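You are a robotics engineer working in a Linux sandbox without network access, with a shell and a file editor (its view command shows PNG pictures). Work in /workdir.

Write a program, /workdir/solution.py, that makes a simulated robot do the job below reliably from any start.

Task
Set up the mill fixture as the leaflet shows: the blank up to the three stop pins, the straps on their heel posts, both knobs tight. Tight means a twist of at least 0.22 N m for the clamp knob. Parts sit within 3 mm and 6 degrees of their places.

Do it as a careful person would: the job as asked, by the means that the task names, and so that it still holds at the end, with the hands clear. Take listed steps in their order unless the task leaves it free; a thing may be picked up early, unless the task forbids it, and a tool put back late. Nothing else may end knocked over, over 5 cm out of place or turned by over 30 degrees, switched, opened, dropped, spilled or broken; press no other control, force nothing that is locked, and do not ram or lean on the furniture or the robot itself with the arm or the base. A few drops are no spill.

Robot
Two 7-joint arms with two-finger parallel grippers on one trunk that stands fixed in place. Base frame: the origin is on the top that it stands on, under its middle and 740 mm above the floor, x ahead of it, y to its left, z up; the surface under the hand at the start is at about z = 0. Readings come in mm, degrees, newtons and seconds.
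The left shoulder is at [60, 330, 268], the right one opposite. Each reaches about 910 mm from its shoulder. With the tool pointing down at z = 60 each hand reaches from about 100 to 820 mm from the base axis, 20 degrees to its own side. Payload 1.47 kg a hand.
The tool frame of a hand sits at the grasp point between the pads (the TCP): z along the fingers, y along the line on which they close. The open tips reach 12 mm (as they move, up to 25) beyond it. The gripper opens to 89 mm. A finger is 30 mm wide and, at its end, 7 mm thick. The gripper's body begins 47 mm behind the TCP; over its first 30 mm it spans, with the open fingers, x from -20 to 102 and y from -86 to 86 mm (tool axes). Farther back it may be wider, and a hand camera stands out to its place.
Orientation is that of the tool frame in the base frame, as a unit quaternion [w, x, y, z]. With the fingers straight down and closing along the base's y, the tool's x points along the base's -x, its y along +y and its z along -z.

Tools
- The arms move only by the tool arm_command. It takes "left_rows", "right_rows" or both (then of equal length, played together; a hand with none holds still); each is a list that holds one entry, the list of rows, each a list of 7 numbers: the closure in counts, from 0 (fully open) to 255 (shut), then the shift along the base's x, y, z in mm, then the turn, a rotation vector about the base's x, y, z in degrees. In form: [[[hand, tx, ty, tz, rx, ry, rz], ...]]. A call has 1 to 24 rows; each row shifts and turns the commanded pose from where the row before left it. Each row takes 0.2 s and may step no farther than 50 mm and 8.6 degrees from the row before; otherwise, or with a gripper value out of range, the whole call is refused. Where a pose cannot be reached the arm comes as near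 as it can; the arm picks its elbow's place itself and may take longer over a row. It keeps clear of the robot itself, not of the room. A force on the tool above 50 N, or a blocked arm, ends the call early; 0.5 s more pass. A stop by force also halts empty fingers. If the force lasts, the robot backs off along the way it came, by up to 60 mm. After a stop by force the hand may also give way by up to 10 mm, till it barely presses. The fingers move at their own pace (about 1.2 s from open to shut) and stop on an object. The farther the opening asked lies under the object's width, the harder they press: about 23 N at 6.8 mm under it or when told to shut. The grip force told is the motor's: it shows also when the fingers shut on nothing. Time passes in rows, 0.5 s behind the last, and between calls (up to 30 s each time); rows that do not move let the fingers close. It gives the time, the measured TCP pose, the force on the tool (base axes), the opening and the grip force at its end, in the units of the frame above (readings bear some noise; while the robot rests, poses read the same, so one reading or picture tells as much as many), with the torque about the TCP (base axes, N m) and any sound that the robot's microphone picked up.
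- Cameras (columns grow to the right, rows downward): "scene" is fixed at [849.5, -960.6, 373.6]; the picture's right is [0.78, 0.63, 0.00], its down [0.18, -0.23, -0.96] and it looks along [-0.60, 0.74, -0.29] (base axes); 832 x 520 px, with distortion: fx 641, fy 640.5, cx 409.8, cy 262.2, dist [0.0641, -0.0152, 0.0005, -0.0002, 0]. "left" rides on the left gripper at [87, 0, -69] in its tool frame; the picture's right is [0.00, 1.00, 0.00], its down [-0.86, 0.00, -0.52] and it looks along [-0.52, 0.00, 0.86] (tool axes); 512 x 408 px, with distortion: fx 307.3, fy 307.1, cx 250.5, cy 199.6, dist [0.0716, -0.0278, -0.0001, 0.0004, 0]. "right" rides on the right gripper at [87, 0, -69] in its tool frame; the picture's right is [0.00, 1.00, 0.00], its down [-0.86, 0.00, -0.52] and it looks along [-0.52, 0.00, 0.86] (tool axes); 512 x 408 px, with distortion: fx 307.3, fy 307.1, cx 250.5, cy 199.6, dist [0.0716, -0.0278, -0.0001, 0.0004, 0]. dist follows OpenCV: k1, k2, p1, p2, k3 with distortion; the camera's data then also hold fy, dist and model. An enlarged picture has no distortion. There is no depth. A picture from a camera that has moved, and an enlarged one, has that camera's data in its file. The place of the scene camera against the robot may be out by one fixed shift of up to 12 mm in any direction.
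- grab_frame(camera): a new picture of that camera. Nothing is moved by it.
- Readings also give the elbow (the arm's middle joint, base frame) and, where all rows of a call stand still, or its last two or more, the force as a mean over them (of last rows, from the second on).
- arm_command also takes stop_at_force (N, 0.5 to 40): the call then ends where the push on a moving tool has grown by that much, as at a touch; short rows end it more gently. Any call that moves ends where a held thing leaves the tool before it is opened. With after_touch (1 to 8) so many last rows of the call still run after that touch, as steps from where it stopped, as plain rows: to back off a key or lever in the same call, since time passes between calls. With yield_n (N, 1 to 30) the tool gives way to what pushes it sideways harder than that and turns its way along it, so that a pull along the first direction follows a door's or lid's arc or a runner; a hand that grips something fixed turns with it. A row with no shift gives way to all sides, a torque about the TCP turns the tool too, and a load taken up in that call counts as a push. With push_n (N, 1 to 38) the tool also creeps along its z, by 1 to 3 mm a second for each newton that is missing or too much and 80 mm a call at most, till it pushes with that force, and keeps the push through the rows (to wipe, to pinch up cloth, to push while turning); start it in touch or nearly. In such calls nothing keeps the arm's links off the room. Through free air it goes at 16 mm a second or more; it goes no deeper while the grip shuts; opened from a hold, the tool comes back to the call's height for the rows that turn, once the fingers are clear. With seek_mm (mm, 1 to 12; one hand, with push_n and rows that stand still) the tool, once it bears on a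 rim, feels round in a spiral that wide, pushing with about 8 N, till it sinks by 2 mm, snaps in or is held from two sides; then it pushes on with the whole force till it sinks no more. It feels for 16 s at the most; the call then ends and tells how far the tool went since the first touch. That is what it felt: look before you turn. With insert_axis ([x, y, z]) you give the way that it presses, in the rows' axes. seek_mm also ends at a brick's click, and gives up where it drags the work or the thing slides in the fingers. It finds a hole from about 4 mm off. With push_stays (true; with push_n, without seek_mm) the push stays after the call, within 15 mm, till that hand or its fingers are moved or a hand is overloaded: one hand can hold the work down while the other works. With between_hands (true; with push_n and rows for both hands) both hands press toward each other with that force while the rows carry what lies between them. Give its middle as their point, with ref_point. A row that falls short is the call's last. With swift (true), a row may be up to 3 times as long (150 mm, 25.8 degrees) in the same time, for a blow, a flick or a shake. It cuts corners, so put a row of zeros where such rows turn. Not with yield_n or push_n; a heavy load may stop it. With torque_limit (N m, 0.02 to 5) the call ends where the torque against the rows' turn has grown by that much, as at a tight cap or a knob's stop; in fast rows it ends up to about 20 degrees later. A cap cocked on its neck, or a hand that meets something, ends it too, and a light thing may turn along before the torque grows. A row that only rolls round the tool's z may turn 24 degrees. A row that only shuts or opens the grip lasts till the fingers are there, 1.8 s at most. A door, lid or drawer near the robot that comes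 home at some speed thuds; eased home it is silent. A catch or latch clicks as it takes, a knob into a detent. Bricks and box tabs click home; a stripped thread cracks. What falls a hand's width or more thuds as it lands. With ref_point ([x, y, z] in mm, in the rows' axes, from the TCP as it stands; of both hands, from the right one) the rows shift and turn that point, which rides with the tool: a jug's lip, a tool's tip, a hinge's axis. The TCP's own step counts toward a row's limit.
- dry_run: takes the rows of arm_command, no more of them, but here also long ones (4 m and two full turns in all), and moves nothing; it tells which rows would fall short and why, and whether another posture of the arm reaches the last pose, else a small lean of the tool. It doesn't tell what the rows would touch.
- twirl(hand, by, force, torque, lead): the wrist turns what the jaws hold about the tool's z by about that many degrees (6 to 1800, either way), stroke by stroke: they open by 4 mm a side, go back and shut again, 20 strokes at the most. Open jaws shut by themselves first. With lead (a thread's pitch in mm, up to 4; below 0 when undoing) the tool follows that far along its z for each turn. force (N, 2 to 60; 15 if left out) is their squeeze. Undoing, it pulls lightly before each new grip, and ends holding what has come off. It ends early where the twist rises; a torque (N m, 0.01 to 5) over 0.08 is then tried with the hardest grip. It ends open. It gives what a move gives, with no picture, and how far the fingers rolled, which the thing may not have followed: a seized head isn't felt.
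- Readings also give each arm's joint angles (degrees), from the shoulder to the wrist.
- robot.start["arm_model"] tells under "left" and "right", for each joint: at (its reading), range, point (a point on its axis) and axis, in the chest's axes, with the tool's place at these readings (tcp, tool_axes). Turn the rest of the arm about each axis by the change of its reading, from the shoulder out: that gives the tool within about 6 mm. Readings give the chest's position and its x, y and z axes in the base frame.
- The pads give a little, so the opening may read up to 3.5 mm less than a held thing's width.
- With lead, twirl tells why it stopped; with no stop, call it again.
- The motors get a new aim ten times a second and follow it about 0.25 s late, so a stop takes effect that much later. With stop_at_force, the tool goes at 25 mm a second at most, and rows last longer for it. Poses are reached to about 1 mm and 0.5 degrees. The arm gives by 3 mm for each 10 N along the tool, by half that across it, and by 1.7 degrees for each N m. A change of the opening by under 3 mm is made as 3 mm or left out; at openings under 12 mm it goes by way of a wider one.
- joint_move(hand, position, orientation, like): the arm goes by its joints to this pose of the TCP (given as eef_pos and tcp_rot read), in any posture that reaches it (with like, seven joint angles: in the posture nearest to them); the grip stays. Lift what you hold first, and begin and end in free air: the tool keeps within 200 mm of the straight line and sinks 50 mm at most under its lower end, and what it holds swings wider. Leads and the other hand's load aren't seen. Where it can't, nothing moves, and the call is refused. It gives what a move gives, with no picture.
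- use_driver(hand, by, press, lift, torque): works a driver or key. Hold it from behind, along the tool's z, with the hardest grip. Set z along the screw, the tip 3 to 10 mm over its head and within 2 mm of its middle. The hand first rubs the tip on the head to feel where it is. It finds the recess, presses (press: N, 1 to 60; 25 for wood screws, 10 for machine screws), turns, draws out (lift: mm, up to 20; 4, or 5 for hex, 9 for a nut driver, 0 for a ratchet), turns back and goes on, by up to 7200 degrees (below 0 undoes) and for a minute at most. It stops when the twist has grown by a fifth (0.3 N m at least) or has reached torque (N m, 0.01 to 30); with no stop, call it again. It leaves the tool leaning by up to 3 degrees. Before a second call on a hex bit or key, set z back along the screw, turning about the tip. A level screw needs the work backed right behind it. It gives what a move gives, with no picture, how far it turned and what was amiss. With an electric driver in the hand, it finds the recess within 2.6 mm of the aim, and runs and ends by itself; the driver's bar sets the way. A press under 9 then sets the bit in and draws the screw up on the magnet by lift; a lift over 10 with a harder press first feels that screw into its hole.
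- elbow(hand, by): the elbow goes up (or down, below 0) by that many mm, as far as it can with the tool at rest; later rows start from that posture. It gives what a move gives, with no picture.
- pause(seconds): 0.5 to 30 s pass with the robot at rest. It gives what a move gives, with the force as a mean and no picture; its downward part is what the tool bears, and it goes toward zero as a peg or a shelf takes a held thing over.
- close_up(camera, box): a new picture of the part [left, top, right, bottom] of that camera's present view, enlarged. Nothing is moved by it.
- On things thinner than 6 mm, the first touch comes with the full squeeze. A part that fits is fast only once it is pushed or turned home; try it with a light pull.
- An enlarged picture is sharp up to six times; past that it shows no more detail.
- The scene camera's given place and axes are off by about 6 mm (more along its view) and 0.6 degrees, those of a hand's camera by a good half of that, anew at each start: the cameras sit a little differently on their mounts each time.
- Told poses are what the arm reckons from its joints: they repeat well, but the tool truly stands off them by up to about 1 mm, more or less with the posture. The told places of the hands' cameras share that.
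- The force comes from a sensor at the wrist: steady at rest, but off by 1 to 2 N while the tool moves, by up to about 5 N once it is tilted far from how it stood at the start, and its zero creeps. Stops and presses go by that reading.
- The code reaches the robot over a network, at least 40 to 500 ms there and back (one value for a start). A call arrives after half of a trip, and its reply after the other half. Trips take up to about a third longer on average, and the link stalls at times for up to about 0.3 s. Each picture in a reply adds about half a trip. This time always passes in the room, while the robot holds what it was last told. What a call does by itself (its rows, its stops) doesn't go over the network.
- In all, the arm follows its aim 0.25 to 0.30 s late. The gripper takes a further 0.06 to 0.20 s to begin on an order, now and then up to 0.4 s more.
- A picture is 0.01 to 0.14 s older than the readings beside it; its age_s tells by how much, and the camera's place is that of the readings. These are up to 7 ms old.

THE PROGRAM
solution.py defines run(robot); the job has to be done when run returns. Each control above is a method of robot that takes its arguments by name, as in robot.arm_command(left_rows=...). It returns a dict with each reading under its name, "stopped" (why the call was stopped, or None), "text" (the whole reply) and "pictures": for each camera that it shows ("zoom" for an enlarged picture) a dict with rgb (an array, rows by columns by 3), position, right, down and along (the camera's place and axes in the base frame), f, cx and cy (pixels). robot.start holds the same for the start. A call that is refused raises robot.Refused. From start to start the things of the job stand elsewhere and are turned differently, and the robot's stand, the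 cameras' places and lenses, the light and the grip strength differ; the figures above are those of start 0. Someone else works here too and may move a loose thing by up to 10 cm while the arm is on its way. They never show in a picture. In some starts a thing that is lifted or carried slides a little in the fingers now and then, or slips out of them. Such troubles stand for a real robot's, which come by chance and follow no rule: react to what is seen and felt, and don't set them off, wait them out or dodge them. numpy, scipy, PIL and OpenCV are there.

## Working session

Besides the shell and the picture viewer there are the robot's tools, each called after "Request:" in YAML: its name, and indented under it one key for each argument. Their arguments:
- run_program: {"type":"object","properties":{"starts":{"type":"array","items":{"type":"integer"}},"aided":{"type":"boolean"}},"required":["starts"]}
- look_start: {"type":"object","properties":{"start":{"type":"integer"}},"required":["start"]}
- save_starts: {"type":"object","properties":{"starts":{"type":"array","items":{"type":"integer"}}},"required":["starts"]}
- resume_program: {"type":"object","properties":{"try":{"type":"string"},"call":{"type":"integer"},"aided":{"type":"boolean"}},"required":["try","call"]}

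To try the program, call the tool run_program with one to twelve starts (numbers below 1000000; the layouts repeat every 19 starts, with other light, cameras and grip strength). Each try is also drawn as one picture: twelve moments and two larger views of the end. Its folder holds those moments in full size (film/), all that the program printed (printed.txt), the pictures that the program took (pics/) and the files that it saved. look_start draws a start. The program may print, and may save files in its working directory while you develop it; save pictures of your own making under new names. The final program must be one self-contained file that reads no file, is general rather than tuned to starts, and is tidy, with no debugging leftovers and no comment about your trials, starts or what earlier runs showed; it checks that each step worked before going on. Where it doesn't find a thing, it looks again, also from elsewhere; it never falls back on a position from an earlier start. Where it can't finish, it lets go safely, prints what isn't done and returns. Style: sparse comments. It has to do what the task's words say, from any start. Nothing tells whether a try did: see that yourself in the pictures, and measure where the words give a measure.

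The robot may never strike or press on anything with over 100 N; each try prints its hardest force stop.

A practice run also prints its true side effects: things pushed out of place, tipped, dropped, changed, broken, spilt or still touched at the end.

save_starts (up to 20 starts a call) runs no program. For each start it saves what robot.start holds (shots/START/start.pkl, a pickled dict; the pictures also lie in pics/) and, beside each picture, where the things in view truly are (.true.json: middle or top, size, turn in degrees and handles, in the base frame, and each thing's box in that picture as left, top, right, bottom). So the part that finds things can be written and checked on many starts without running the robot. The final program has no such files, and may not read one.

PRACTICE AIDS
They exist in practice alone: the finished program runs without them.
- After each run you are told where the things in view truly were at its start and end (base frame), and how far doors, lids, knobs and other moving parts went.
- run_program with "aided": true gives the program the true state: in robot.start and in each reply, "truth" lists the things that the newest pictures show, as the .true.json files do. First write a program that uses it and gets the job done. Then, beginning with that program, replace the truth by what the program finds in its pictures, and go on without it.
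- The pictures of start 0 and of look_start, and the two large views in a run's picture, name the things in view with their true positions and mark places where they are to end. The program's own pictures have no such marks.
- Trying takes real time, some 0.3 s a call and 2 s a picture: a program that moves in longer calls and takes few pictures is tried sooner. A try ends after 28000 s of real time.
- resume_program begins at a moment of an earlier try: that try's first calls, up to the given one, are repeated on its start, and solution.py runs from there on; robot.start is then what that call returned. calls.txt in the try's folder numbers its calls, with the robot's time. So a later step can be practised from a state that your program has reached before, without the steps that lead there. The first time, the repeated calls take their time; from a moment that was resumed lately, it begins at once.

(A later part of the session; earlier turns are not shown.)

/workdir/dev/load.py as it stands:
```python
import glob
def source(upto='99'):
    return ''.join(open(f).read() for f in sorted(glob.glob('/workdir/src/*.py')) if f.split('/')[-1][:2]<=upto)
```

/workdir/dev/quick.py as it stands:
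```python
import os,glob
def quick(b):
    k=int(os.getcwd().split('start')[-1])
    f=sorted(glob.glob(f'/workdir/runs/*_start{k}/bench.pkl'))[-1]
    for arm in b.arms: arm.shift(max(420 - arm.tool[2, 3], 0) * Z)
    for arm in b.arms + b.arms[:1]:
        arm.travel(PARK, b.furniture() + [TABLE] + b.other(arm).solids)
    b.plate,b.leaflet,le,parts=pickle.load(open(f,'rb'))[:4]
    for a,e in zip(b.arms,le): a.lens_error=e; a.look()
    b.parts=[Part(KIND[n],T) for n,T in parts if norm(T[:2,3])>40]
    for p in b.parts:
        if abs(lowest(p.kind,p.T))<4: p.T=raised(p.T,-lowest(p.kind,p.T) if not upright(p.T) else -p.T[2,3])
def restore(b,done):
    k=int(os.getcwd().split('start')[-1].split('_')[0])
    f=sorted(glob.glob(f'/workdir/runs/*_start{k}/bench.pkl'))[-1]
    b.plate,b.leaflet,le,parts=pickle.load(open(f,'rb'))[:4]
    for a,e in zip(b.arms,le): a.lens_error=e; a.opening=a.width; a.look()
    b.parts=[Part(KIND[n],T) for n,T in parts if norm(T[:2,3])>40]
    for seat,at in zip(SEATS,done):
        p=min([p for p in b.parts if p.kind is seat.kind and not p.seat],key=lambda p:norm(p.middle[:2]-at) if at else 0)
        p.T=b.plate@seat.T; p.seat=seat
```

```bash
cd /workdir; cat /tmp/bash_jobs.1000/8d7bf5daad02/stdout | tail -50; cat /tmp/bash_jobs.1000/8d7bf5daad02/stderr | tail; ls; wc -l src/* solution.py
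```

```text
1746 lines; longest 136
def plan_detour(reach, goals=None):
    """A transfer to a free spot, in a pose from which the part can go on to the goals or be stood up; or None."""
    bench, part, kind, now = reach.bench, reach.part, reach.part.kind, reach.T[:3, :3]
    frames = [LYING] if overturned(now) else [now] if upright(now) else [UP, now]

    def onward(stage, spot):
        ahead = Reach(bench, part, stage)
        if upright(stage):
            plan = ahead.plan(goals, DECK, 150)
            return plan and plan.cost
        plan = ahead.plan(alike(kind, staged(kind, UP, spot)[0]), 0, 150)
        return plan and plan.cost + 100

    def options(spot):
        for stage in chain(*(staged(kind, frame, spot) for frame in frames)):
            if apart(stage, part.T) > 20 or norm(rotvec(stage[:3, :3] @ now.T)) > 20:
                plan = reach.plan(alike(kind, stage), 0)
                more = plan and (0 if goals is None else onward(stage, spot))
                if more is not None:
                    yield plan._replace(cost=plan.cost + more)

    if not reach.exists():
        return None
    plans = (plan for spot in islice(free_spots(bench, part), 8) for plan in islice(options(spot), 1))
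    return min(islice(plans, 3), key=lambda plan: plan.cost, default=None)


def plan_clearing(bench, part):
      2 FAIL
     98 ok
14 FAIL stop pin 2 <177.2 -46.3 7.0 y-162.6 z(0.95 0.30 0.00)> touch near [120, 60, 10] 1 t28 99 the pin cannot be taken where it lies
42 FAIL stop pin 1 <582.9 275.1 7.0 y-8.8 z(-0.99 0.15 0.00)> touch near [100, 30, 11] 1 t7 99 the pin cannot be taken where it lies

17 ok knob 1 <117.2 49.3 23.0 y138.9 z(0.00 0.00 -1.00)> free near [120, 60, 10] 15 t35 30 knob:aside359; knob:aside87; the arm found no way to the knob; knob:aside131; knob:1
dev
pics
runs
shots
solution.py
src
start0
tmp
   174 src/10_geometry.py
   217 src/20_robot.py
   152 src/25_shapes.py
   133 src/30_view.py
    75 src/35_finding.py
   150 src/40_arm.py
   291 src/50_bench.py
   188 src/60_planning.py
   172 src/70_handling.py
   202 src/80_job.py
  1746 solution.py
  3500 total
```

```bash
cd /workdir; cat src/80_job*; cat dev/main.py
```

```text
# ---------------------------------------------------------------- the job

PITCH = 1.25
TWIST = 0.32


class Job:
    def __init__(self, robot):
        self.bench = Bench(robot)
        self.transfer = None
        self.done = set()

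    def seated(self, shape):
        return [part for part in self.bench.parts if part.seat and part.kind.shape is shape]

    def choose(self, kind, places):
        """The best transfer of a loose part to one of the places, or else a step towards it."""
        bench = self.bench
        bench.search([kind])
        loose = [Reach(bench, part, part.T) for part in bench.parts if part.kind is kind and not part.seat]
        standing = [reach for reach in loose if upright(reach.T) and not overturned(reach.T)]
        goals = bench.plate @ places
        plans = list(filter(None, (reach.plan(goals, DECK, 170) for reach in standing)))
        if plans:
            return min(plans, key=lambda plan: plan.cost)
        for plan in chain((plan_detour(reach, goals) for reach in loose), (reach.plan(goals, DECK) for reach in standing),
                          (plan_clearing(bench, reach.part) for reach in loose)):
            if plan:
                return plan
        if bench.surveys > 2:
            raise Stuck(f"the {kind.name} cannot be taken where it lies" if loose else f"no {kind.name} was found")
        bench.take_stock()
        return self.choose(kind, places)

    def bring(self, seat):
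        """Brings a part to the seat and gives it, or None if it has only come a step nearer."""
        for strap in self.seated(STRAP) if seat is BLANK_SEAT else ():
            self.done.discard(strap.seat.name)
            strap.seat = None
        places = alike(seat.kind, seat.start @ seat.T)
        plan = self.choose(seat.kind, places)
        transfer = self.transfer = Transfer(self.bench, plan)
        transfer.take(plan.pick, plan.place)
        if not plan.floor:
            return transfer.set_down(plan.goals)
        transfer.insert(places[transfer.carry(plan.goals, DECK)], seat.entry)
        if seat.kind.shape is KNOB:
            transfer.arm.roll(min(160 - transfer.arm.joints[6], 80), transfer.T[:3, 3], -1.2)
        transfer.let_go()
        transfer.part.seat = seat
        self.bench.tried.clear()
        return transfer.part

    def is_home(self, arm, part, slack):
        """Whether a part stands at its seat; a doubt is settled from other sides. It is forgotten if it is not seen."""
        bench, kind, shape = self.bench, part.kind, part.kind.shape
        middle = apply(bench.plate @ part.seat.T, shape.middle)
        yaws = range(0, 72, 4) if shape is KNOB else range(-24, 25, 2) if shape is BLANK else [0]
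        shifts = disc(20, 0.8) if shape is BLANK else np.outer(np.arange(-2, 14, 0.5), Z)
        free = (2, 2, 0, 0, 0, 2) if shape is BLANK else (0.4, 0.4, 2, 1, 1, 2 * (len(kind.turns) < 12))
        fits = []
        for _ in chain([None], bench.circle(arm, middle, 4)):
            view = bench.refit_plate(arm, middle, max(shape.radius + 12, 40))
            home = bench.plate @ part.seat.T
            screens = bench.screens(view, middle, shape.radius + 10, part)
            T, quality = locate(view, shape, [home @ spin(Z, yaw) for yaw in yaws], shifts, free, screens)
            log('offset', part.seat.name, fmt(inverse(home) @ T), quality)
            if quality > 0.45:
                fits.append((norm(T[:3, 3] - home[:3, 3]), T))
                if fits[0][0] < slack or len(fits) == 3:
                    break
        if not fits:
            bench.forget(part)
            raise Trouble(f"the {kind.name} is not seen in its place")
        miss, part.T = sorted(fits, key=lambda fit: fit[0])[(len(fits) - 1) // 2]
        return miss < slack

    def station(self, tools, width, part):
        """Brings an open hand down to one of the tool poses on the plate; gives its arm and that pose."""
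        bench = self.bench
        options = [(arm, stance) for arm in bench.arms
                   for stance in stances(bench, arm, bench.plate @ tools, Grasp(0, None, width, width + GAP), part, part.T)]
        for arm, stance in sorted(options, key=lambda option: option[1].cost + option[0].effort(option[1].posture) / 8)[:4]:
            arm.withdraw()
            arm.grip(width)
            if bench.approach(arm, stance) and arm.move(raised(stance.tool, 25), still=2, stop_at_force=7):
                bench.refit_plate(arm, part.middle, 60)
                if arm.move(bench.plate @ tools[stance.index], still=2, stop_at_force=7):
                    return arm, bench.plate @ tools[stance.index]
        raise Trouble(f"the hand found no way to the {part.kind.name}")

    def push_home(self, blank):
        """Pushes the blank with one pad up to the side pins, and draws it along them to the end pin."""
        span = 76
        at = (5, span / 2 - 38, DECK + 8 + fingertip(span))
        arm, _ = self.station(np.array([pose(at, tool_frame(yaw)) for yaw in (0, 180)]), span, blank)
        along, across = self.bench.plate[:3, :2].T
        arm.shift(24 * across, step=1.5, stop_at_force=5)
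        arm.shift(3 * across)
        log('pushed', fmt(inverse(self.bench.plate) @ arm.tool), arm.force @ self.bench.plate[:3, :3])
        arm.shift(-13 * along, step=1)
        log('drawn', fmt(inverse(self.bench.plate) @ arm.tool), arm.force @ self.bench.plate[:3, :3])
        arm.shift(1.5 * along - 8 * across, step=3, still=2)
        if not self.is_home(arm, blank, 1.5):
            raise Trouble("the blank is not up to the pins")

    def tighten(self, knob):
        """Runs the knob down, in strokes that the wrist has room for, till it takes the twist."""
        bench, span = self.bench, 50
        tools = np.array([pose(knob.seat.T[:3, 3] + 36 * Z, tool_frame(yaw)) for yaw in ANY])
        arm, tool = self.station(tools, span, knob)
        rolls = np.arange(-160, 161, 10)
        balls = hand_balls(span + 8)
        room = arm.chain.clearance(arm.joints + np.outer(rolls - arm.joints[6], np.eye(7)[6]), balls[balls[:, 3] > 15],
                                   bench.fixed(arm) + bench.other(arm).solids)
        first = max(rolls[(room < 8) & (rolls < arm.joints[6])], default=-160) + 10
        stroke = float(min(rolls[(room < 8) & (rolls > arm.joints[6])], default=160) - 10 - first)
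        log('stroke', first, stroke)
        for _ in range(int(3600 / max(stroke, 60))):
            arm.move(pose(tool[:3, 3], tool_frame(heading(arm.tool) + 180)))
            arm.roll(first - arm.joints[6], tool[:3, 3])
            arm.hone(pose(tool[:3, 3], tool_frame(heading(arm.tool) + 180)))
            tight = arm.twirl(stroke, PITCH, TWIST)
            log(fmt(inverse(bench.plate) @ arm.tool), arm.joints)
            if tight:
                break
        if not (self.is_home(arm, knob, 1.8) and tight):
            raise Trouble("the knob is not down tight")

    def fill(self, seat):
        """One go at a seat; tells whether its part now sits as it should."""
        there = next((part for part in self.bench.parts if part.seat is seat), None)
        part = there or self.bring(seat)
        if not part:
            return False
        try:
            if seat.kind.shape is KNOB:
                self.tighten(part)
            elif seat is BLANK_SEAT:
                if not (there and self.is_home(self.transfer.arm, part, 1.5)):
                    self.push_home(part)
            elif not self.is_home(self.transfer.arm, part, 2.5):
                raise Trouble(f"the {part.kind.name} is not home")
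        except Trouble:
            part.seat = seat if seat.kind.shape is KNOB else None
            raise
        part.T = self.bench.plate @ seat.T
        return True

    def clear(self):
        """Leaves both hands empty and raised."""
        transfer = self.transfer
        for way_out in [Transfer.put_aside] * 4 + [Transfer.abandon]:
            if transfer and transfer.held:
                try:
                    transfer.withdraw()
                    way_out(transfer)
                except Trouble as trouble:
                    print(trouble)
        for arm in self.bench.arms:
            arm.withdraw()

    def work(self):
        bench = self.bench
        bench.get_bearings()
        for arm in bench.arms[::-1]:
            bench.calibrate(arm)
        bench.take_stock()
        self.assemble()

    def assemble(self):
        """Fills the seats in order. Till it is clamped, the blank is checked again after whatever may have shifted it."""
        goes = Counter()
        while len(self.done) < len(SEATS):
            seat = next(seat for seat in SEATS if seat.name not in self.done)
            if goes[seat.name] >= 16:
                raise Stuck(f"gave up on the {seat.name}")
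            doubt = False
            try:
                if self.fill(seat):
                    self.done.add(seat.name)
                    doubt = seat.name == "strap 2"
            except Trouble as trouble:
                print(f"{seat.name}: {trouble}")
                doubt = True
            finally:
                self.clear()
            goes[seat.name] += seat.name not in self.done
            if doubt and not self.seated(KNOB):
                self.done.discard(BLANK_SEAT.name)
        for arm in self.bench.arms:
            arm.shift(max(200 - arm.tool[2, 3], 0) * Z)


def run(robot):
    job = Job(robot)
    try:
        job.work()
    except (Trouble, Stuck, robot.Refused) as trouble:
        print(trouble)
    left = [seat.name for seat in SEATS if seat.name not in job.done]
    print("Not done: " + ", ".join(left) if left else "The fixture is set up.")
import sys,pickle; sys.path.insert(0,'/workdir/dev')
import load; exec(load.source('80')); exec(open('/workdir/dev/hooks.py').read()); exec(open('/workdir/dev/quick.py').read())
trace(Transfer,'take','press','feel','set_down','put_aside'); trace(Job,'fill'); trace(Bench,'search','identify')
_settle=settle
def _refit(f):
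    def g(self,view,part,*a):
        b=part.T; r=f(self,view,part,*a); log('refit',fmt(part),'moved %.1f'%norm(b[:3,3]-part.T[:3,3]),r); return r
    return g
Bench.refit=_refit(Bench.refit)
_print=print
def print(*a): log('PRINT',*a); _print(*a)
_run=run
QUICK=globals().get('QUICK',False)
def _work(self):
    b=self.bench; k=int(os.getcwd().split('start')[-1])
    if QUICK and glob.glob(f'/workdir/runs/*_start{k}/bench.pkl'): quick(b)
    else:
        b.get_bearings()
        for arm in b.arms[::-1]: b.calibrate(arm)
        b.take_stock()
        pickle.dump((b.plate,b.leaflet,[a.lens_error for a in b.arms],[(p.kind.name,p.T) for p in b.parts]),open('bench.pkl','wb'))
    b.surveys=1
    for p in b.parts: log(fmt(p))
    self.assemble()
Job.work=_work
DROPS=globals().get('DROPS',{})
_carry=Transfer.carry; _dropped=[]
def carry(self,goals,floor):
    k=int(os.getcwd().split('start')[-1].split('_')[0]); todo=DROPS.get(k,[]); rng=np.random.default_rng(k+len(_dropped)+globals().get('SEED',0))
    if floor and todo.count(self.kind.name)>_dropped.count(self.kind.name):
        _dropped.append(self.kind.name); arm=self.arm
        st=stances(self.bench,arm,releases(goals,self.grasp,floor),self.grasp,self.part,goals[0])[0]
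        q=arm.joints+rng.uniform(0,.6)*(st.posture-arm.joints)+np.array([0,-3,0,0,0,rng.uniform(-5,25),0])
        self.bench.travel(arm,q); log('DROP',fmt(self.T)); arm.grip(self.width+10); arm.grip(0); arm.rest(1.5); self.check_grip()
    return _carry(self,goals,floor)
Transfer.carry=carry
def run(robot): _run(Spy(robot))
```

```bash
cd /workdir; cat src/10_geometry.py src/20_robot.py src/25_shapes.py
```

```text
"""Sets up the mill fixture: stop pins, blank, heel posts, straps, knobs, height puck."""
from collections import Counter, namedtuple
from copy import copy
from itertools import chain, islice, product

import cv2
import numpy as np
from scipy import ndimage
from scipy.sparse.csgraph import dijkstra
from scipy.spatial.transform import Rotation

X, Y, Z = np.eye(3)


class Trouble(Exception):
    """A step did not work out, and may be tried again."""


class Stuck(Exception):
    """The job cannot go on."""


# ---------------------------------------------------------------- geometry (mm, degrees, 4x4 poses)

def turn(axis, degrees):
    return Rotation.from_rotvec(np.multiply.outer(np.radians(degrees), axis)).as_matrix()


def pose(position=(0, 0, 0), frame=None):
    T = np.eye(4)
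    T[:3, 3] = position
    if frame is not None:
        T[:3, :3] = frame
    return T


def spin(axis, degrees):
    return pose(frame=turn(axis, degrees))


def flat(x, y, yaw=0.0, z=0.0):
    return pose((x, y, z), turn(Z, yaw))


def raised(T, height):
    return pose((0, 0, height)) @ T


def inverse(T):
    return np.linalg.inv(T)


def apply(T, points):
    return np.asarray(points, float) @ T[:3, :3].T + T[:3, 3]


def heading(T):
    return np.degrees(np.arctan2(T[1, 0], T[0, 0]))


def upright(T):
    """Whether its z is plumb, either way up."""
    return abs(T[2, 2]) > 0.9


def overturned(T):
    return T[2, 2] < -0.9


def rotvec(frame):
    return Rotation.from_matrix(frame).as_rotvec(degrees=True)


def twist(six):
    return pose(six[:3], Rotation.from_rotvec(six[3:6], degrees=True).as_matrix())


def norm(v, **options):
    return np.linalg.norm(v, axis=-1, **options)


def apart(a, b):
    return norm(a[:2, 3] - b[:2, 3])


def lattice(*axes):
    return np.stack(np.meshgrid(*axes, indexing="ij"), -1).reshape(-1, len(axes)).astype(float)


def around(point, half):
    return point + lattice((-half, half), (-half, half), [0])


def disc(reach, step):
    """Level shifts of up to that reach."""
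    line = np.arange(-(reach // step), reach // step + 1) * step
    shifts = lattice(line, line, [0])
    return shifts[norm(shifts) <= reach + step / 2]


class Solid:
    """A rectangle with round corners, drawn out along its z: a box or a cylinder."""

    def __init__(self, T, half, corner=0.0, berth=18.0):
        self.T, self.half, self.corner, self.berth = T, np.array(half, float), corner, berth

    def at(self, T):
        return type(self)(T @ self.T, self.half, self.corner, self.berth)

    def shunned(self, berth):
        """The same solid, for a passing arm to keep that far from."""
        return type(self)(self.T, self.half, self.corner, berth)

    def distance(self, points):
        d = np.abs((points - self.T[:3, 3]) @ self.T[:3, :3]) - self.half
        a, b, up = d[..., 0] + self.corner, d[..., 1] + self.corner, d[..., 2]
        side = np.hypot(np.maximum(a, 0), np.maximum(b, 0)) + np.minimum(np.maximum(a, b), 0) - self.corner
        return np.hypot(np.maximum(side, 0), np.maximum(up, 0)) + np.minimum(np.maximum(side, up), 0)

    def hides(self, points, eye, grow=0.0):
        """Which of the points it hides from the eye."""
        start = (points - self.T[:3, 3]) @ self.T[:3, :3]
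        way = (eye - points) @ self.T[:3, :3] + 1e-9
        half = np.copysign(self.half + grow, way)
        first, last = ((-half - start) / way).max(-1), ((half - start) / way).min(-1)
        radius = norm(self.half[:2] - self.corner) + self.corner + grow
        square = np.sum(way[..., :2] ** 2, -1)
        middle = -np.sum(start[..., :2] * way[..., :2], -1) / square
        chord = np.sqrt(np.maximum(middle ** 2 + (radius ** 2 - np.sum(start[..., :2] ** 2, -1)) / square, 0))
        return np.maximum(np.maximum(first, middle - chord), 0) < np.minimum(np.minimum(last, middle + chord), 1)


class Limb(Solid):
    """A cylinder with round ends."""

    def distance(self, points):
        local = np.abs((points - self.T[:3, 3]) @ self.T[:3, :3])
        return norm(np.maximum(local - self.half + self.corner, 0)) - self.corner


def block(x0, x1, y0, y1, z0, z1):
    low, high = np.array([x0, y0, z0], float), np.array([x1, y1, z1], float)
    return Solid(pose((low + high) / 2), np.abs(high - low) / 2)


def rod(a, b, radius):
    a, b = np.array(a, float), np.array(b, float)
    frame = Rotation.align_vectors([b - a], [Z])[0].as_matrix()
    return Solid(pose((a + b) / 2, frame), (radius, radius, norm(b - a) / 2), radius)


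def limb(a, b, radius):
    core = rod(a, b, radius)
    return Limb(core.T, core.half + radius * Z, radius)


def pillar(radius, z0, z1, x=0.0, y=0.0):
    return Solid(pose((x, y, (z0 + z1) / 2)), (radius, radius, (z1 - z0) / 2), radius)


def hidden(solids, points, eye, grow=0.0):
    covered = np.zeros(points.shape[:-1], bool)
    for solid in solids:
        covered |= solid.hides(points, eye, grow)
    return covered


def nearest(solids, points):
    gap = np.full(points.shape[:-1], 1e3)
    for solid in solids:
        gap = np.minimum(gap, solid.distance(points))
    return gap


# ---------------------------------------------------------------- the robot's body

OPEN = 88.8
TABLE = block(-2000, 2000, -2000, 2000, -500, 0)
TRUNK = [rod((0, 0, 0), (0, 0, 45), 44), rod((0, 0, 45), (0, 0, 80), 40), block(-98, 58, -32, 32, 68, 108),
         rod((0, 0, 90), (-205, 0, 900), 22).shunned(55)]
SWEEP = np.array([1, 1, 0.8, 1, 0.6, 0.6, 0.25])
LENS = pose((86.8, 0, -69.2), np.array([[0, 1, 0], [-0.8558, 0, -0.5173], [-0.5173, 0, 0.8558]]).T)


def tool_frame(yaw, tilt=0.0):
    """Fingers down; a positive tilt raises the camera's side."""
    return turn(Z, yaw) @ turn(Y, 180.0 + tilt)


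def fingertip(width):
    """How far the tips reach beyond the TCP at this opening."""
    return np.sqrt(55.0 ** 2 - (width / 2 - 8.9) ** 2) - 30.0


def finger_solids(width):
    tip, w = fingertip(width), width / 2
    return [block(-15, 15, s * w, s * (w + thick), tip - far, tip - near) for s in (-1, 1)
            for thick, near, far in ((6.5, 0, 21), (12, 21, 42), (38, 42, 100))]


def hand_balls(width):
    """Rows of x, y, z and radius that cover the hand, in the tool's frame."""
    tip, w = fingertip(width), width / 2
    across = np.linspace(-15, 15, 5)
    groups = [(lattice(across, (-w - 7, -w, w, w + 7), (tip, tip - 9)), 0),
              (lattice((-11, 0, 11), (-w - 6, w + 6), (tip - 22, tip - 32)), 6.5),
              (lattice((-8, 8), (-w - 12, w + 12), (tip - 46,)), 12),
              (lattice((0,), (-w - 24, w + 24), (tip - 64,)), 23),
              (lattice((0,), (-26, 0, 26), (-76,)), 31),
              (lattice((0,), (-14, 14), (-110, -145, -180, -210)), 45),
              (lattice((-46,), (0,), (-100, -120)), 26),
              (lattice((96,), (0,), (-84,)), 26), (lattice((62,), (0,), (-108,)), 18)]
    return np.vstack([np.c_[points, np.full(len(points), radius)] for points, radius in groups])


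def hand_bulk(width):
    """The same with the space between the fingers filled."""
    between = lattice([0], np.linspace(-width / 2, width / 2, 5), [fingertip(width) - 14], [14])
    return np.vstack([hand_balls(width), between])


def hand_bottom(tool, width):
    balls = hand_balls(width)
    return (apply(tool, balls[:, :3])[:, 2] - balls[:, 3]).min()


def berths(solids):
    """How far a passing arm keeps from each of the solids, and last from itself."""
    return np.array([solid.berth for solid in solids] + [30.0])


class Chain:
    """Kinematics of one arm, for many postures at once."""

    def __init__(self, model, chest):
        self.at = np.array(model["at"], float)
        self.low, self.high = np.array(model["range"], float).T
        self.points = np.array(model["point"], float) + chest
        self.axes = np.array(model["axis"], float) / norm(model["axis"], keepdims=True)
        self.tcp = np.array(model["tcp"], float) + chest
        self.frame = Rotation.from_matrix(np.array(model["tool_axes"], float).T).as_matrix()
        self.shoulder = self.points[0]
        foot = self.shoulder[:2]
        self.column = [pillar(74, 0, 170, *foot).shunned(30), pillar(54, 170, 315, *foot).shunned(45),
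                       block(-95, 0, -25, 25, 0, 65).at(flat(*foot))]

    def forward(self, q):
        q = np.atleast_2d(q)
        T = np.tile(np.eye(4), (len(q), 1, 1))
        R, t = T[:, :3, :3].copy(), np.zeros((len(q), 3))
        points, axes = np.empty((2, len(q), 7, 3))
        for j in range(7):
            axes[:, j], points[:, j] = R @ self.axes[j], R @ self.points[j] + t
            R = R @ turn(self.axes[j], q[:, j] - self.at[j])
            t = points[:, j] - R @ self.points[j]
        T[:, :3, :3], T[:, :3, 3] = R @ self.frame, R @ self.tcp + t
        return T, points, axes

    def solve(self, goals, q, steps=25):
        """Joint angles near q for each goal, and which of them reach it well inside the joints' ranges."""
        q = np.array(q, float)
        weight = np.array([1, 1, 0.3, 1, 1, 1, 1])
        for _ in range(steps):
            T, points, axes = self.forward(q)
            miss = np.c_[(goals[:, :3, 3] - T[:, :3, 3]) / 300,
                         np.radians(rotvec(goals[:, :3, :3] @ T[:, :3, :3].transpose(0, 2, 1)))]
            Jt = np.concatenate([np.cross(axes, T[:, None, :3, 3] - points) / 300, axes], 2) * weight[:, None]
            step = (Jt @ np.linalg.solve(Jt.transpose(0, 2, 1) @ Jt + 5e-4 * np.eye(6), miss[..., None]))[..., 0]
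            q += np.degrees(step * weight * np.minimum(1, 0.5 / (np.abs(step).max(1, keepdims=True) + 1e-9)))
            q[:, 6] = (q[:, 6] + 180) % 360 - 180
            q[:, :6] = np.clip(q[:, :6], self.low[:6], self.high[:6])
        inside = ((q > self.low + 7) & (q < self.high - 7)).all(1) & (q[:, 3] > 38)
        return q, inside & (norm(miss) < 2e-3)

    def postures(self, goals):
        """All postures found for the goals: the goal's index and the joint angles."""
        wrist = goals[:, :3, 3] - 247 * goals[:, :3, 2] - self.shoulder
        bearing = np.degrees(np.arctan2(wrist[:, 1], wrist[:, 0])) * self.axes[0, 2]
        near = np.flatnonzero(norm(wrist[:, :2]) < 330)
        index = [np.flatnonzero(norm(wrist) < 730), near, near]
        seeds = [(0, 10, 0, 115, 0, 60, 0), (-25, -10, 0, 150, 120, -30, 0), (25, -10, 0, 150, -120, -30, 0)]
        q = np.vstack([np.add(seed, np.outer(bearing[i], np.eye(7)[0])) for seed, i in zip(seeds, index)])
        index = np.concatenate(index)
        if not len(index):
            return index, q
        q, reached = self.solve(goals[index], q)
        return index[reached], q[reached]

    def bones(self, q):
        """The links as lines with a radius: three of the shoulder, three round the elbow, two of the wrist."""
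        T, points, axes = self.forward(q)
        shoulder, elbow, wrist = points[:, 1], points[:, 3], points[:, 5]
        inward, at_elbow, at_wrist = (axes[:, j] * self.axes[0, 2] for j in (1, 3, 5))
        up, on = (axes[:, j] * np.sign(np.sum(axes[:, j] * way, 1, keepdims=True))
                  for j, way in ((2, elbow - shoulder), (4, wrist - elbow)))
        return T, [(shoulder, shoulder + 75 * inward, 50),
                   (shoulder + 75 * inward, shoulder + 75 * inward + 115 * up, 50),
                   (shoulder + 115 * up, shoulder + 285 * up, 53),
                   (elbow + 25 * at_elbow, elbow - 70 * at_elbow, 53),
                   (elbow - 70 * at_elbow, wrist - 275 * on - 70 * at_elbow, 50),
                   (wrist - 275 * on, wrist - 150 * on, 48),
                   (wrist - 130 * on - 50 * at_wrist, wrist - 50 * at_wrist, 36),
                   (wrist, T[:, :3, 3] - 247 * T[:, :3, 2], 48)]

    def solids(self, q, width=OPEN):
        T, bones = self.bones(q)
        hand = [limb((0, 0, -247), (0, 0, -110), 58), Solid(pose((25, 0, -100)), (97, 40, 46), 25),
                Solid(pose((0, 0, -42)), (31, max(width / 2 + 47, 57), 67), 20)]
        links = [limb(a[0], b[0], radius) for a, b, radius in bones] + [solid.at(T[0]) for solid in hand]
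        return [link.shunned(50) for link in links]

    def gaps(self, q, balls, solids):
        """Each posture's gap to each of the solids, and last to the arm itself."""
        T, bones = self.bones(q)
        hand = np.einsum("nij,kj->nki", T[:, :3, :3], balls[:, :3]) + T[:, None, :3, 3]
        points = np.hstack([np.linspace(a, b, 4, axis=1) for a, b, _ in bones] + [hand])
        radii = np.r_[np.repeat([radius for *_, radius in bones], 4), balls[:, 3]]
        own = (nearest(self.column, points[:, 24:]) - radii[24:]).min(1)
        far = np.r_[np.zeros(32, bool), balls[:, 2] > -130]
        for k, which in ((0, np.s_[24:]), (1, np.s_[24:]), (2, np.s_[28:]), (5, far), (6, far)):
            a, b, radius = bones[k]
            arms, line = points[:, which] - a[:, None], (b - a)[:, None]
            along = np.clip(np.sum(arms * line, 2, keepdims=True) / norm(line, keepdims=True) ** 2, 0, 1)
            own = np.minimum(own, (norm(arms - along * line) - radii[which]).min(1) - radius)
        return np.stack([(solid.distance(points) - radii).min(1) for solid in solids] + [own], 1)

    def clearance(self, q, balls, solids):
        return self.gaps(q, balls, solids).min(1)

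    def crowding(self, q, balls, solids):
        """How far each posture comes inside the berths of the solids."""
        return (berths(solids) - self.gaps(q, balls, solids)).max(1)

    def waypoints(self, start, goal, count):
        """Postures that a way round may lead through: near the straight one, and folded ones."""
        random = np.random.default_rng(0)
        q = start + random.uniform(0, 1, (count, 1)) * (goal - start)
        spread = random.choice((4, 10, 20), (count, 1))
        q += spread * (random.normal(0, (1, 1, 0.4, 1, 0.6, 0.6, 2), q.shape) + (0, -0.6, 0, -0.2, 0, 0.8, 0))
        folded = q[::2]
        folded[:, [1, 3, 6]] = random.uniform((-75, 115, -160), (-10, 165, 160), (len(folded), 3))
        folded[:, 5] = 180 - folded[:, 1] - folded[:, 3] - random.uniform(-10, 25, len(folded))
        folded[:, [2, 4]] *= random.uniform(0, 1, (len(folded), 1))
        return np.clip(q, np.maximum(self.low + 8, (-180, -180, -180, 45, -180, -180, -180)), self.high - 8)

    def route(self, start, goal, balls, solids):
        """Postures to pass on the way to the goal, or None."""
        ends = self.gaps(np.array([start, goal]), balls, solids)
        if ends[1].min() < 0:
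            return None

        def free(a, b):
            return (self.gaps(np.linspace(a, b, int(norm((b - a) * SWEEP) / 2) + 3), balls, solids) > need).all()

        for share, count in ((1, 300), (0.5, 1200)):
            need = np.minimum(share * berths(solids), ends.min(0) - 1.5)
            if free(start, goal):
                return [goal]
            nodes = self.waypoints(start, goal, count)
            nodes = np.vstack([start, goal, nodes[(self.gaps(nodes, balls, solids) > need + 3).all(1)]])
            path = shortest(nodes, norm((nodes[:, None] - nodes) * SWEEP), free)
            if path:
                return path
        return None


def shortest(nodes, lengths, free):
    """The nodes to pass from the first one to the second, by free steps; or None."""
    near = lengths.argsort(1).argsort(1) < 20
    near[:2] = lengths[:2].argsort(1).argsort(1) < 60
    costs, checked = np.where(near | near.T, lengths ** 1.5, 0), set()
    while len(checked) < 300:
        following = dijkstra(costs, indices=1, return_predecessors=True)[1]
        path = [0]
        while following[path[-1]] >= 0:
            path.append(following[path[-1]])
        if path[-1] != 1:
            return None
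        for a, b in set(zip(path, path[1:])) - checked:
            checked.add((a, b))
            if not free(nodes[a], nodes[b]):
                costs[a, b] = costs[b, a] = 0
        if costs[path[:-1], path[1:]].all():
            kept = [0]
            while kept[-1] < len(path) - 1:
                kept.append(next(k for k in range(len(path) - 1, 0, -1)
                                 if k == kept[-1] + 1 or free(nodes[path[kept[-1]]], nodes[path[k]])))
            return [nodes[path[k]] for k in kept[1:]]
    return None


# ---------------------------------------------------------------- the things of the job

def circle(radius=0.0, x=0.0, y=0.0, lobes=0.0):
    """An outline: points and outward normals."""
    angles = np.arange(0, 360, 4.0)
    normals = turn(Z, angles) @ X
    points = normals * (radius + lobes * np.cos(np.radians(5 * angles)))[:, None] + (x, y, 0)
    if lobes:
        normals = np.cross(np.roll(points, -1, 0) - np.roll(points, 1, 0), Z)
    return points, normals / norm(normals, keepdims=True)


def oblong(length, width, corner):
    ends = np.array([(1, 1, 0), (-1, 1, 0), (-1, -1, 0), (1, -1, 0)]) * (length / 2 - corner, width / 2 - corner, 0)
    points, normals = [], []
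    for k in range(4):
        side = np.linspace(ends[k], ends[(k + 1) % 4], 40)[1:-1]
        normals.append(turn(Z, 90 * k + np.r_[0:91:15, np.full(38, 90)]) @ X)
        points.append(np.vstack([np.tile(ends[k], (7, 1)), side]) + corner * normals[-1])
    return np.vstack(points), np.vstack(normals)


class Shape:
    """Solids that fill a thing, and its skins: an outline each, with its growth and height at every edge."""

    def __init__(self, solids, skins):
        self.solids = solids
        self.skins = [(points + np.array(levels)[:, :1, None] * normals + np.array(levels)[:, 1:, None] * Z, normals)
                      for (points, normals), *levels in skins]
        self.points = np.vstack([rings.reshape(-1, 3) for rings, _ in self.skins])
        self.middle = self.points[:, 2].max() / 2 * Z
        self.radius = norm(self.points - self.middle).max()

    def at(self, T):
        return [solid.at(T) for solid in self.solids]

    def edges(self, T, view, count, screens=()):
        """About that many points on the edges that the view shows, in its own frame, and their normals there."""
        eye = apply(inverse(T), view.eye)
        pieces = []
        for rings, normals in self.skins:
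            pieces += [(ring, (np.roll(ring, -1, 0) - np.roll(ring, 1, 0)) / 2) for ring in rings]
            for lower, upper in zip(rings, rings[1:]):
                facing = np.sum(np.cross(np.cross(Z, normals), upper - lower) * (eye - lower), 1)
                for k in np.flatnonzero((facing > 0) != (np.roll(facing, 1) > 0)):
                    k -= abs(facing[k - 1]) < abs(facing[k])
                    if upper[k, 2] - lower[k, 2] > 2:
                        pieces.append((np.linspace(lower[k], upper[k], 30), np.tile((upper[k] - lower[k]) / 30, (30, 1))))
        points, steps = (np.vstack(column) for column in zip(*pieces))
        pixels = view.project(apply(T, points))
        along = view.project(apply(T, points + steps)) - pixels
        seen = view.holds(pixels) & ~hidden(self.solids, points, eye, -0.12)
        points, along = points[seen], along[seen]
        length = np.cumsum(norm(along))
        keep = np.unique(np.searchsorted(length, (np.arange(count) + 0.5) / count * length[-1])) if len(length) else []
        points, along = points[keep], along[keep]
        seen = ~hidden([*view.fingers, *screens], apply(T, points), view.eye, -0.3)
        return points[seen], (along / norm(along, keepdims=True))[seen, ::-1] * (1, -1)


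DECK = 20.0
PIN_HOLES = [(-47.3, 0.0), (-22.0, 27.3), (22.0, 27.3)]
POST_HOLES = [(-91.0, 0.0), (91.0, 0.0)]
STUDS = [(-64.0, 0.0), (64.0, 0.0)]
STUD_TOP = 66.0
POCKET = (36.0, -42.0)

PLATE = Shape([block(-120, 120, -60, 60, 0, DECK)] + [pillar(3.9, DECK, STUD_TOP, *at) for at in STUDS],
              [(oblong(240, 120, 3), (0, 0), (0, DECK))]
              + [(circle(r, *at), (0, DECK + 0.15)) for r, at in product((5.3, 8.15), PIN_HOLES)]
              + [(circle(r, *at), (0, DECK + 0.15)) for r, at in product((6.3, 10.1), POST_HOLES)]
              + [(circle(r, *POCKET), (0, DECK + 0.15)) for r in (13.45, 16)]
              + [(circle(6.9, *at), (0, DECK + 0.15)) for at in product((-106, 106), (-46, 46))]
              + [(circle(0, *at), (3.9, DECK + 2), (3.9, STUD_TOP - 1.2), (2.7, STUD_TOP)) for at in STUDS])
PIN = Shape([pillar(3.9, 0, 13), pillar(7, 13, 30), pillar(6, 30, 31)],
            [(circle(), (2.7, 0), (3.9, 1.2), (3.9, 13), (7, 13), (7, 30), (6, 31))])
POST = Shape([pillar(4.9, 0, 13), pillar(9, 13, 37.4), pillar(3.5, 37.4, 44.8), pillar(2.3, 44.8, 46)],
             [(circle(), (3.7, 0), (4.9, 1.2), (4.9, 13), (9, 13), (9, 37.4), (3.5, 38), (3.5, 44.8), (2.3, 46))])
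BLANK = Shape([block(-40, 40, -20, 20, 0, 25)], [(oblong(80, 40, 0.6), (0, 0), (0, 25))])
STRAP = Shape([Solid(pose(5 * Z), (36, 12, 5), 3)],
              [(oblong(72, 24, 3), (0, 0.3), (0, 10)), (circle(4.6, -2), (0, 10)), (circle(4.1, 25), (0, 10))])
KNOB = Shape([pillar(9, 0.5, 11), pillar(14, 11, 22)] + [pillar(5.5, 11, 22, *at) for at in circle(13.2)[0][::18, :2]],
             [(circle(), (9, 0.5), (9, 11)), (circle(16.4, lobes=2.33), (0, 11), (0, 22.1), (-1, 23)),
              (circle(4.35), (0, 23)), (circle(4.35), (0, 0.5))])
PUCK = Shape([pillar(12, 0, 35), pillar(9, 35, 38)], [(circle(), (12, 1), (12, 35), (9, 38))])
RACK_HOLES = [(x, 0.0) for x in range(-80, 81, 40)]
RACK = Shape([block(-100, 100, -30, 30, 0, 22)],
             [(oblong(200, 60, 2), (0, 0), (0, 22))] + [(circle(5, *at), (0, 22)) for at in RACK_HOLES])
SHEET = Shape([block(-210, 210, -151, 151, -8, 0)], [(oblong(420, 302, 0.1), (0, 0))])
LEAN = pose(1.5 * Z) @ spin(X, 60) @ pose(151 * Y)
EASEL = block(-210, 210, 110, 195, 0, 170)


def rests(shape, *ways):
    """The poses that a shape lies in on a level top: each way is a frame and the step of its yaws."""
    poses = []
    for frame, yaws in ways:
        middle, lowest = frame @ shape.middle, 0.0 if frame is UP else (shape.points @ frame[2]).min()
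        poses += [spin(Z, yaw) @ pose((-middle[0], -middle[1], -lowest), frame) for yaw in yaws]
    return poses


UP, OVER, LYING, ON_EDGE = np.eye(3), turn(X, 180), turn(Y, -90), turn(X, 90)
ROUND = range(0, 360, 10)

# tint, spot: its colour against the wood's and the size of that patch; shank: how deep it stands in a hole;
# turns: the yaws that leave it alike; pinches: axis, width, place (along, up) and awkwardness of each grip
Kind = namedtuple("Kind", "name count shape tint spot shank rests turns pinches")
ANY = range(0, 360, 15)
KINDS = [
    Kind("rack", 1, RACK, (-0.29, 0.0), 22, 0, rests(RACK, (UP, range(0, 180, 3))), [0], []),
    Kind("knob", 2, KNOB, (-0.67, -0.95), 10, 0,
         rests(KNOB, (UP, range(0, 72, 8)), (OVER, range(0, 72, 8)), (LYING, ROUND), (turn(Y, -54.5), ROUND)),
         range(0, 360, 72), [(Y, 35.6, 0, 18, 0), (Y, 35.6, 4, 13, 20), (Z, 22.5, 0, 11.7, 30)]),
    Kind("strap", 2, STRAP, (1.0, -0.36), 12, 0, rests(STRAP, (UP, range(0, 360, 5)), (ON_EDGE, range(0, 360, 5))), [0],
         [(Y, 24, 0, 7, 0), (Y, 24, 24, 7, 24), (Y, 24, -24, 7, 24), (Z, 10, 0, 5, 0), (Z, 10, 24, 5, 24),
          (Z, 10, -24, 5, 24), (X, 72, 0, 7, 40)]),
    Kind("puck", 1, PUCK, (0.33, 0.5), 8, 0, rests(PUCK, (UP, [0]), (LYING, ROUND)), ANY,
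         [(Y, 24, 0, 27, 0), (Y, 24, 0, 33, 40), (Y, 24, 0, 4, 40), (Z, 38, 0, 19, 30)]),
    Kind("blank", 1, BLANK, (0.3, -0.04), 15, 0, rests(BLANK, (UP, range(0, 180, 4)), (ON_EDGE, range(0, 180, 4))), [0, 180],
         [(Y, 40, 0, 12.5, 0), (Y, 40, 22, 12.5, 22), (Y, 40, -22, 12.5, 22), (Z, 25, 0, 12.5, 0), (Z, 25, 22, 12.5, 22),
          (Z, 25, -22, 12.5, 22), (X, 80, 0, 12.5, 40)]),
    Kind("post", 2, POST, (-0.43, 0.19), 6, 13, rests(POST, (UP, [0]), (LYING, ROUND)), ANY,
         [(Y, 18, 0, 27, 0), (Y, 18, 0, 35, 40), (Y, 18, 0, 15, 40), (Z, 46, 0, 23, 30)]),
    Kind("pin", 3, PIN, (0.33, -0.05), 4.5, 13, rests(PIN, (UP, [0]), (OVER, [0]), (LYING, ROUND)), ANY,
         [(Y, 14, 0, 24, 0), (Y, 14, 0, 28, 40), (Y, 14, 0, 15, 40), (Z, 31, 0, 15.5, 30)])]
KIND = {kind.name: kind for kind in KINDS}

# T: the part's pose on the plate; start: where it is let go, against that; entry: how far above there it may touch
Seat = namedtuple("Seat", "name kind T entry start", defaults=[pose()])
SEATS = [Seat(f"stop pin {n}", KIND["pin"], flat(*at, z=DECK - 13), 13) for n, at in enumerate(PIN_HOLES, 1)]
BLANK_SEAT = Seat("blank", KIND["blank"], flat(-0.3, 0.3, z=DECK), 0, flat(3, -13))
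SEATS += [BLANK_SEAT]
SEATS += [Seat(f"heel post {n}", KIND["post"], flat(*at, z=DECK - 13), 13) for n, at in enumerate(POST_HOLES, 1)]
SEATS += [Seat(f"strap {n}", KIND["strap"], flat(u, 0, yaw, DECK + 25), 21) for n, u, yaw in ((1, -66, 180), (2, 66, 0))]
SEATS += [Seat(f"knob {n}", KIND["knob"], flat(*at, z=DECK + 35), 3, pose(8 * Z)) for n, at in enumerate(STUDS[::-1], 1)]
SEATS += [Seat("height puck", KIND["puck"], flat(*POCKET, z=DECK - 16), 16)]


class Part:
    def __init__(self, kind, T):
        self.kind, self.T, self.seat = kind, T, None

    @property
    def middle(self):
        return apply(self.T, self.kind.shape.middle)

    @property
    def solids(self):
        return self.kind.shape.at(self.T)
```

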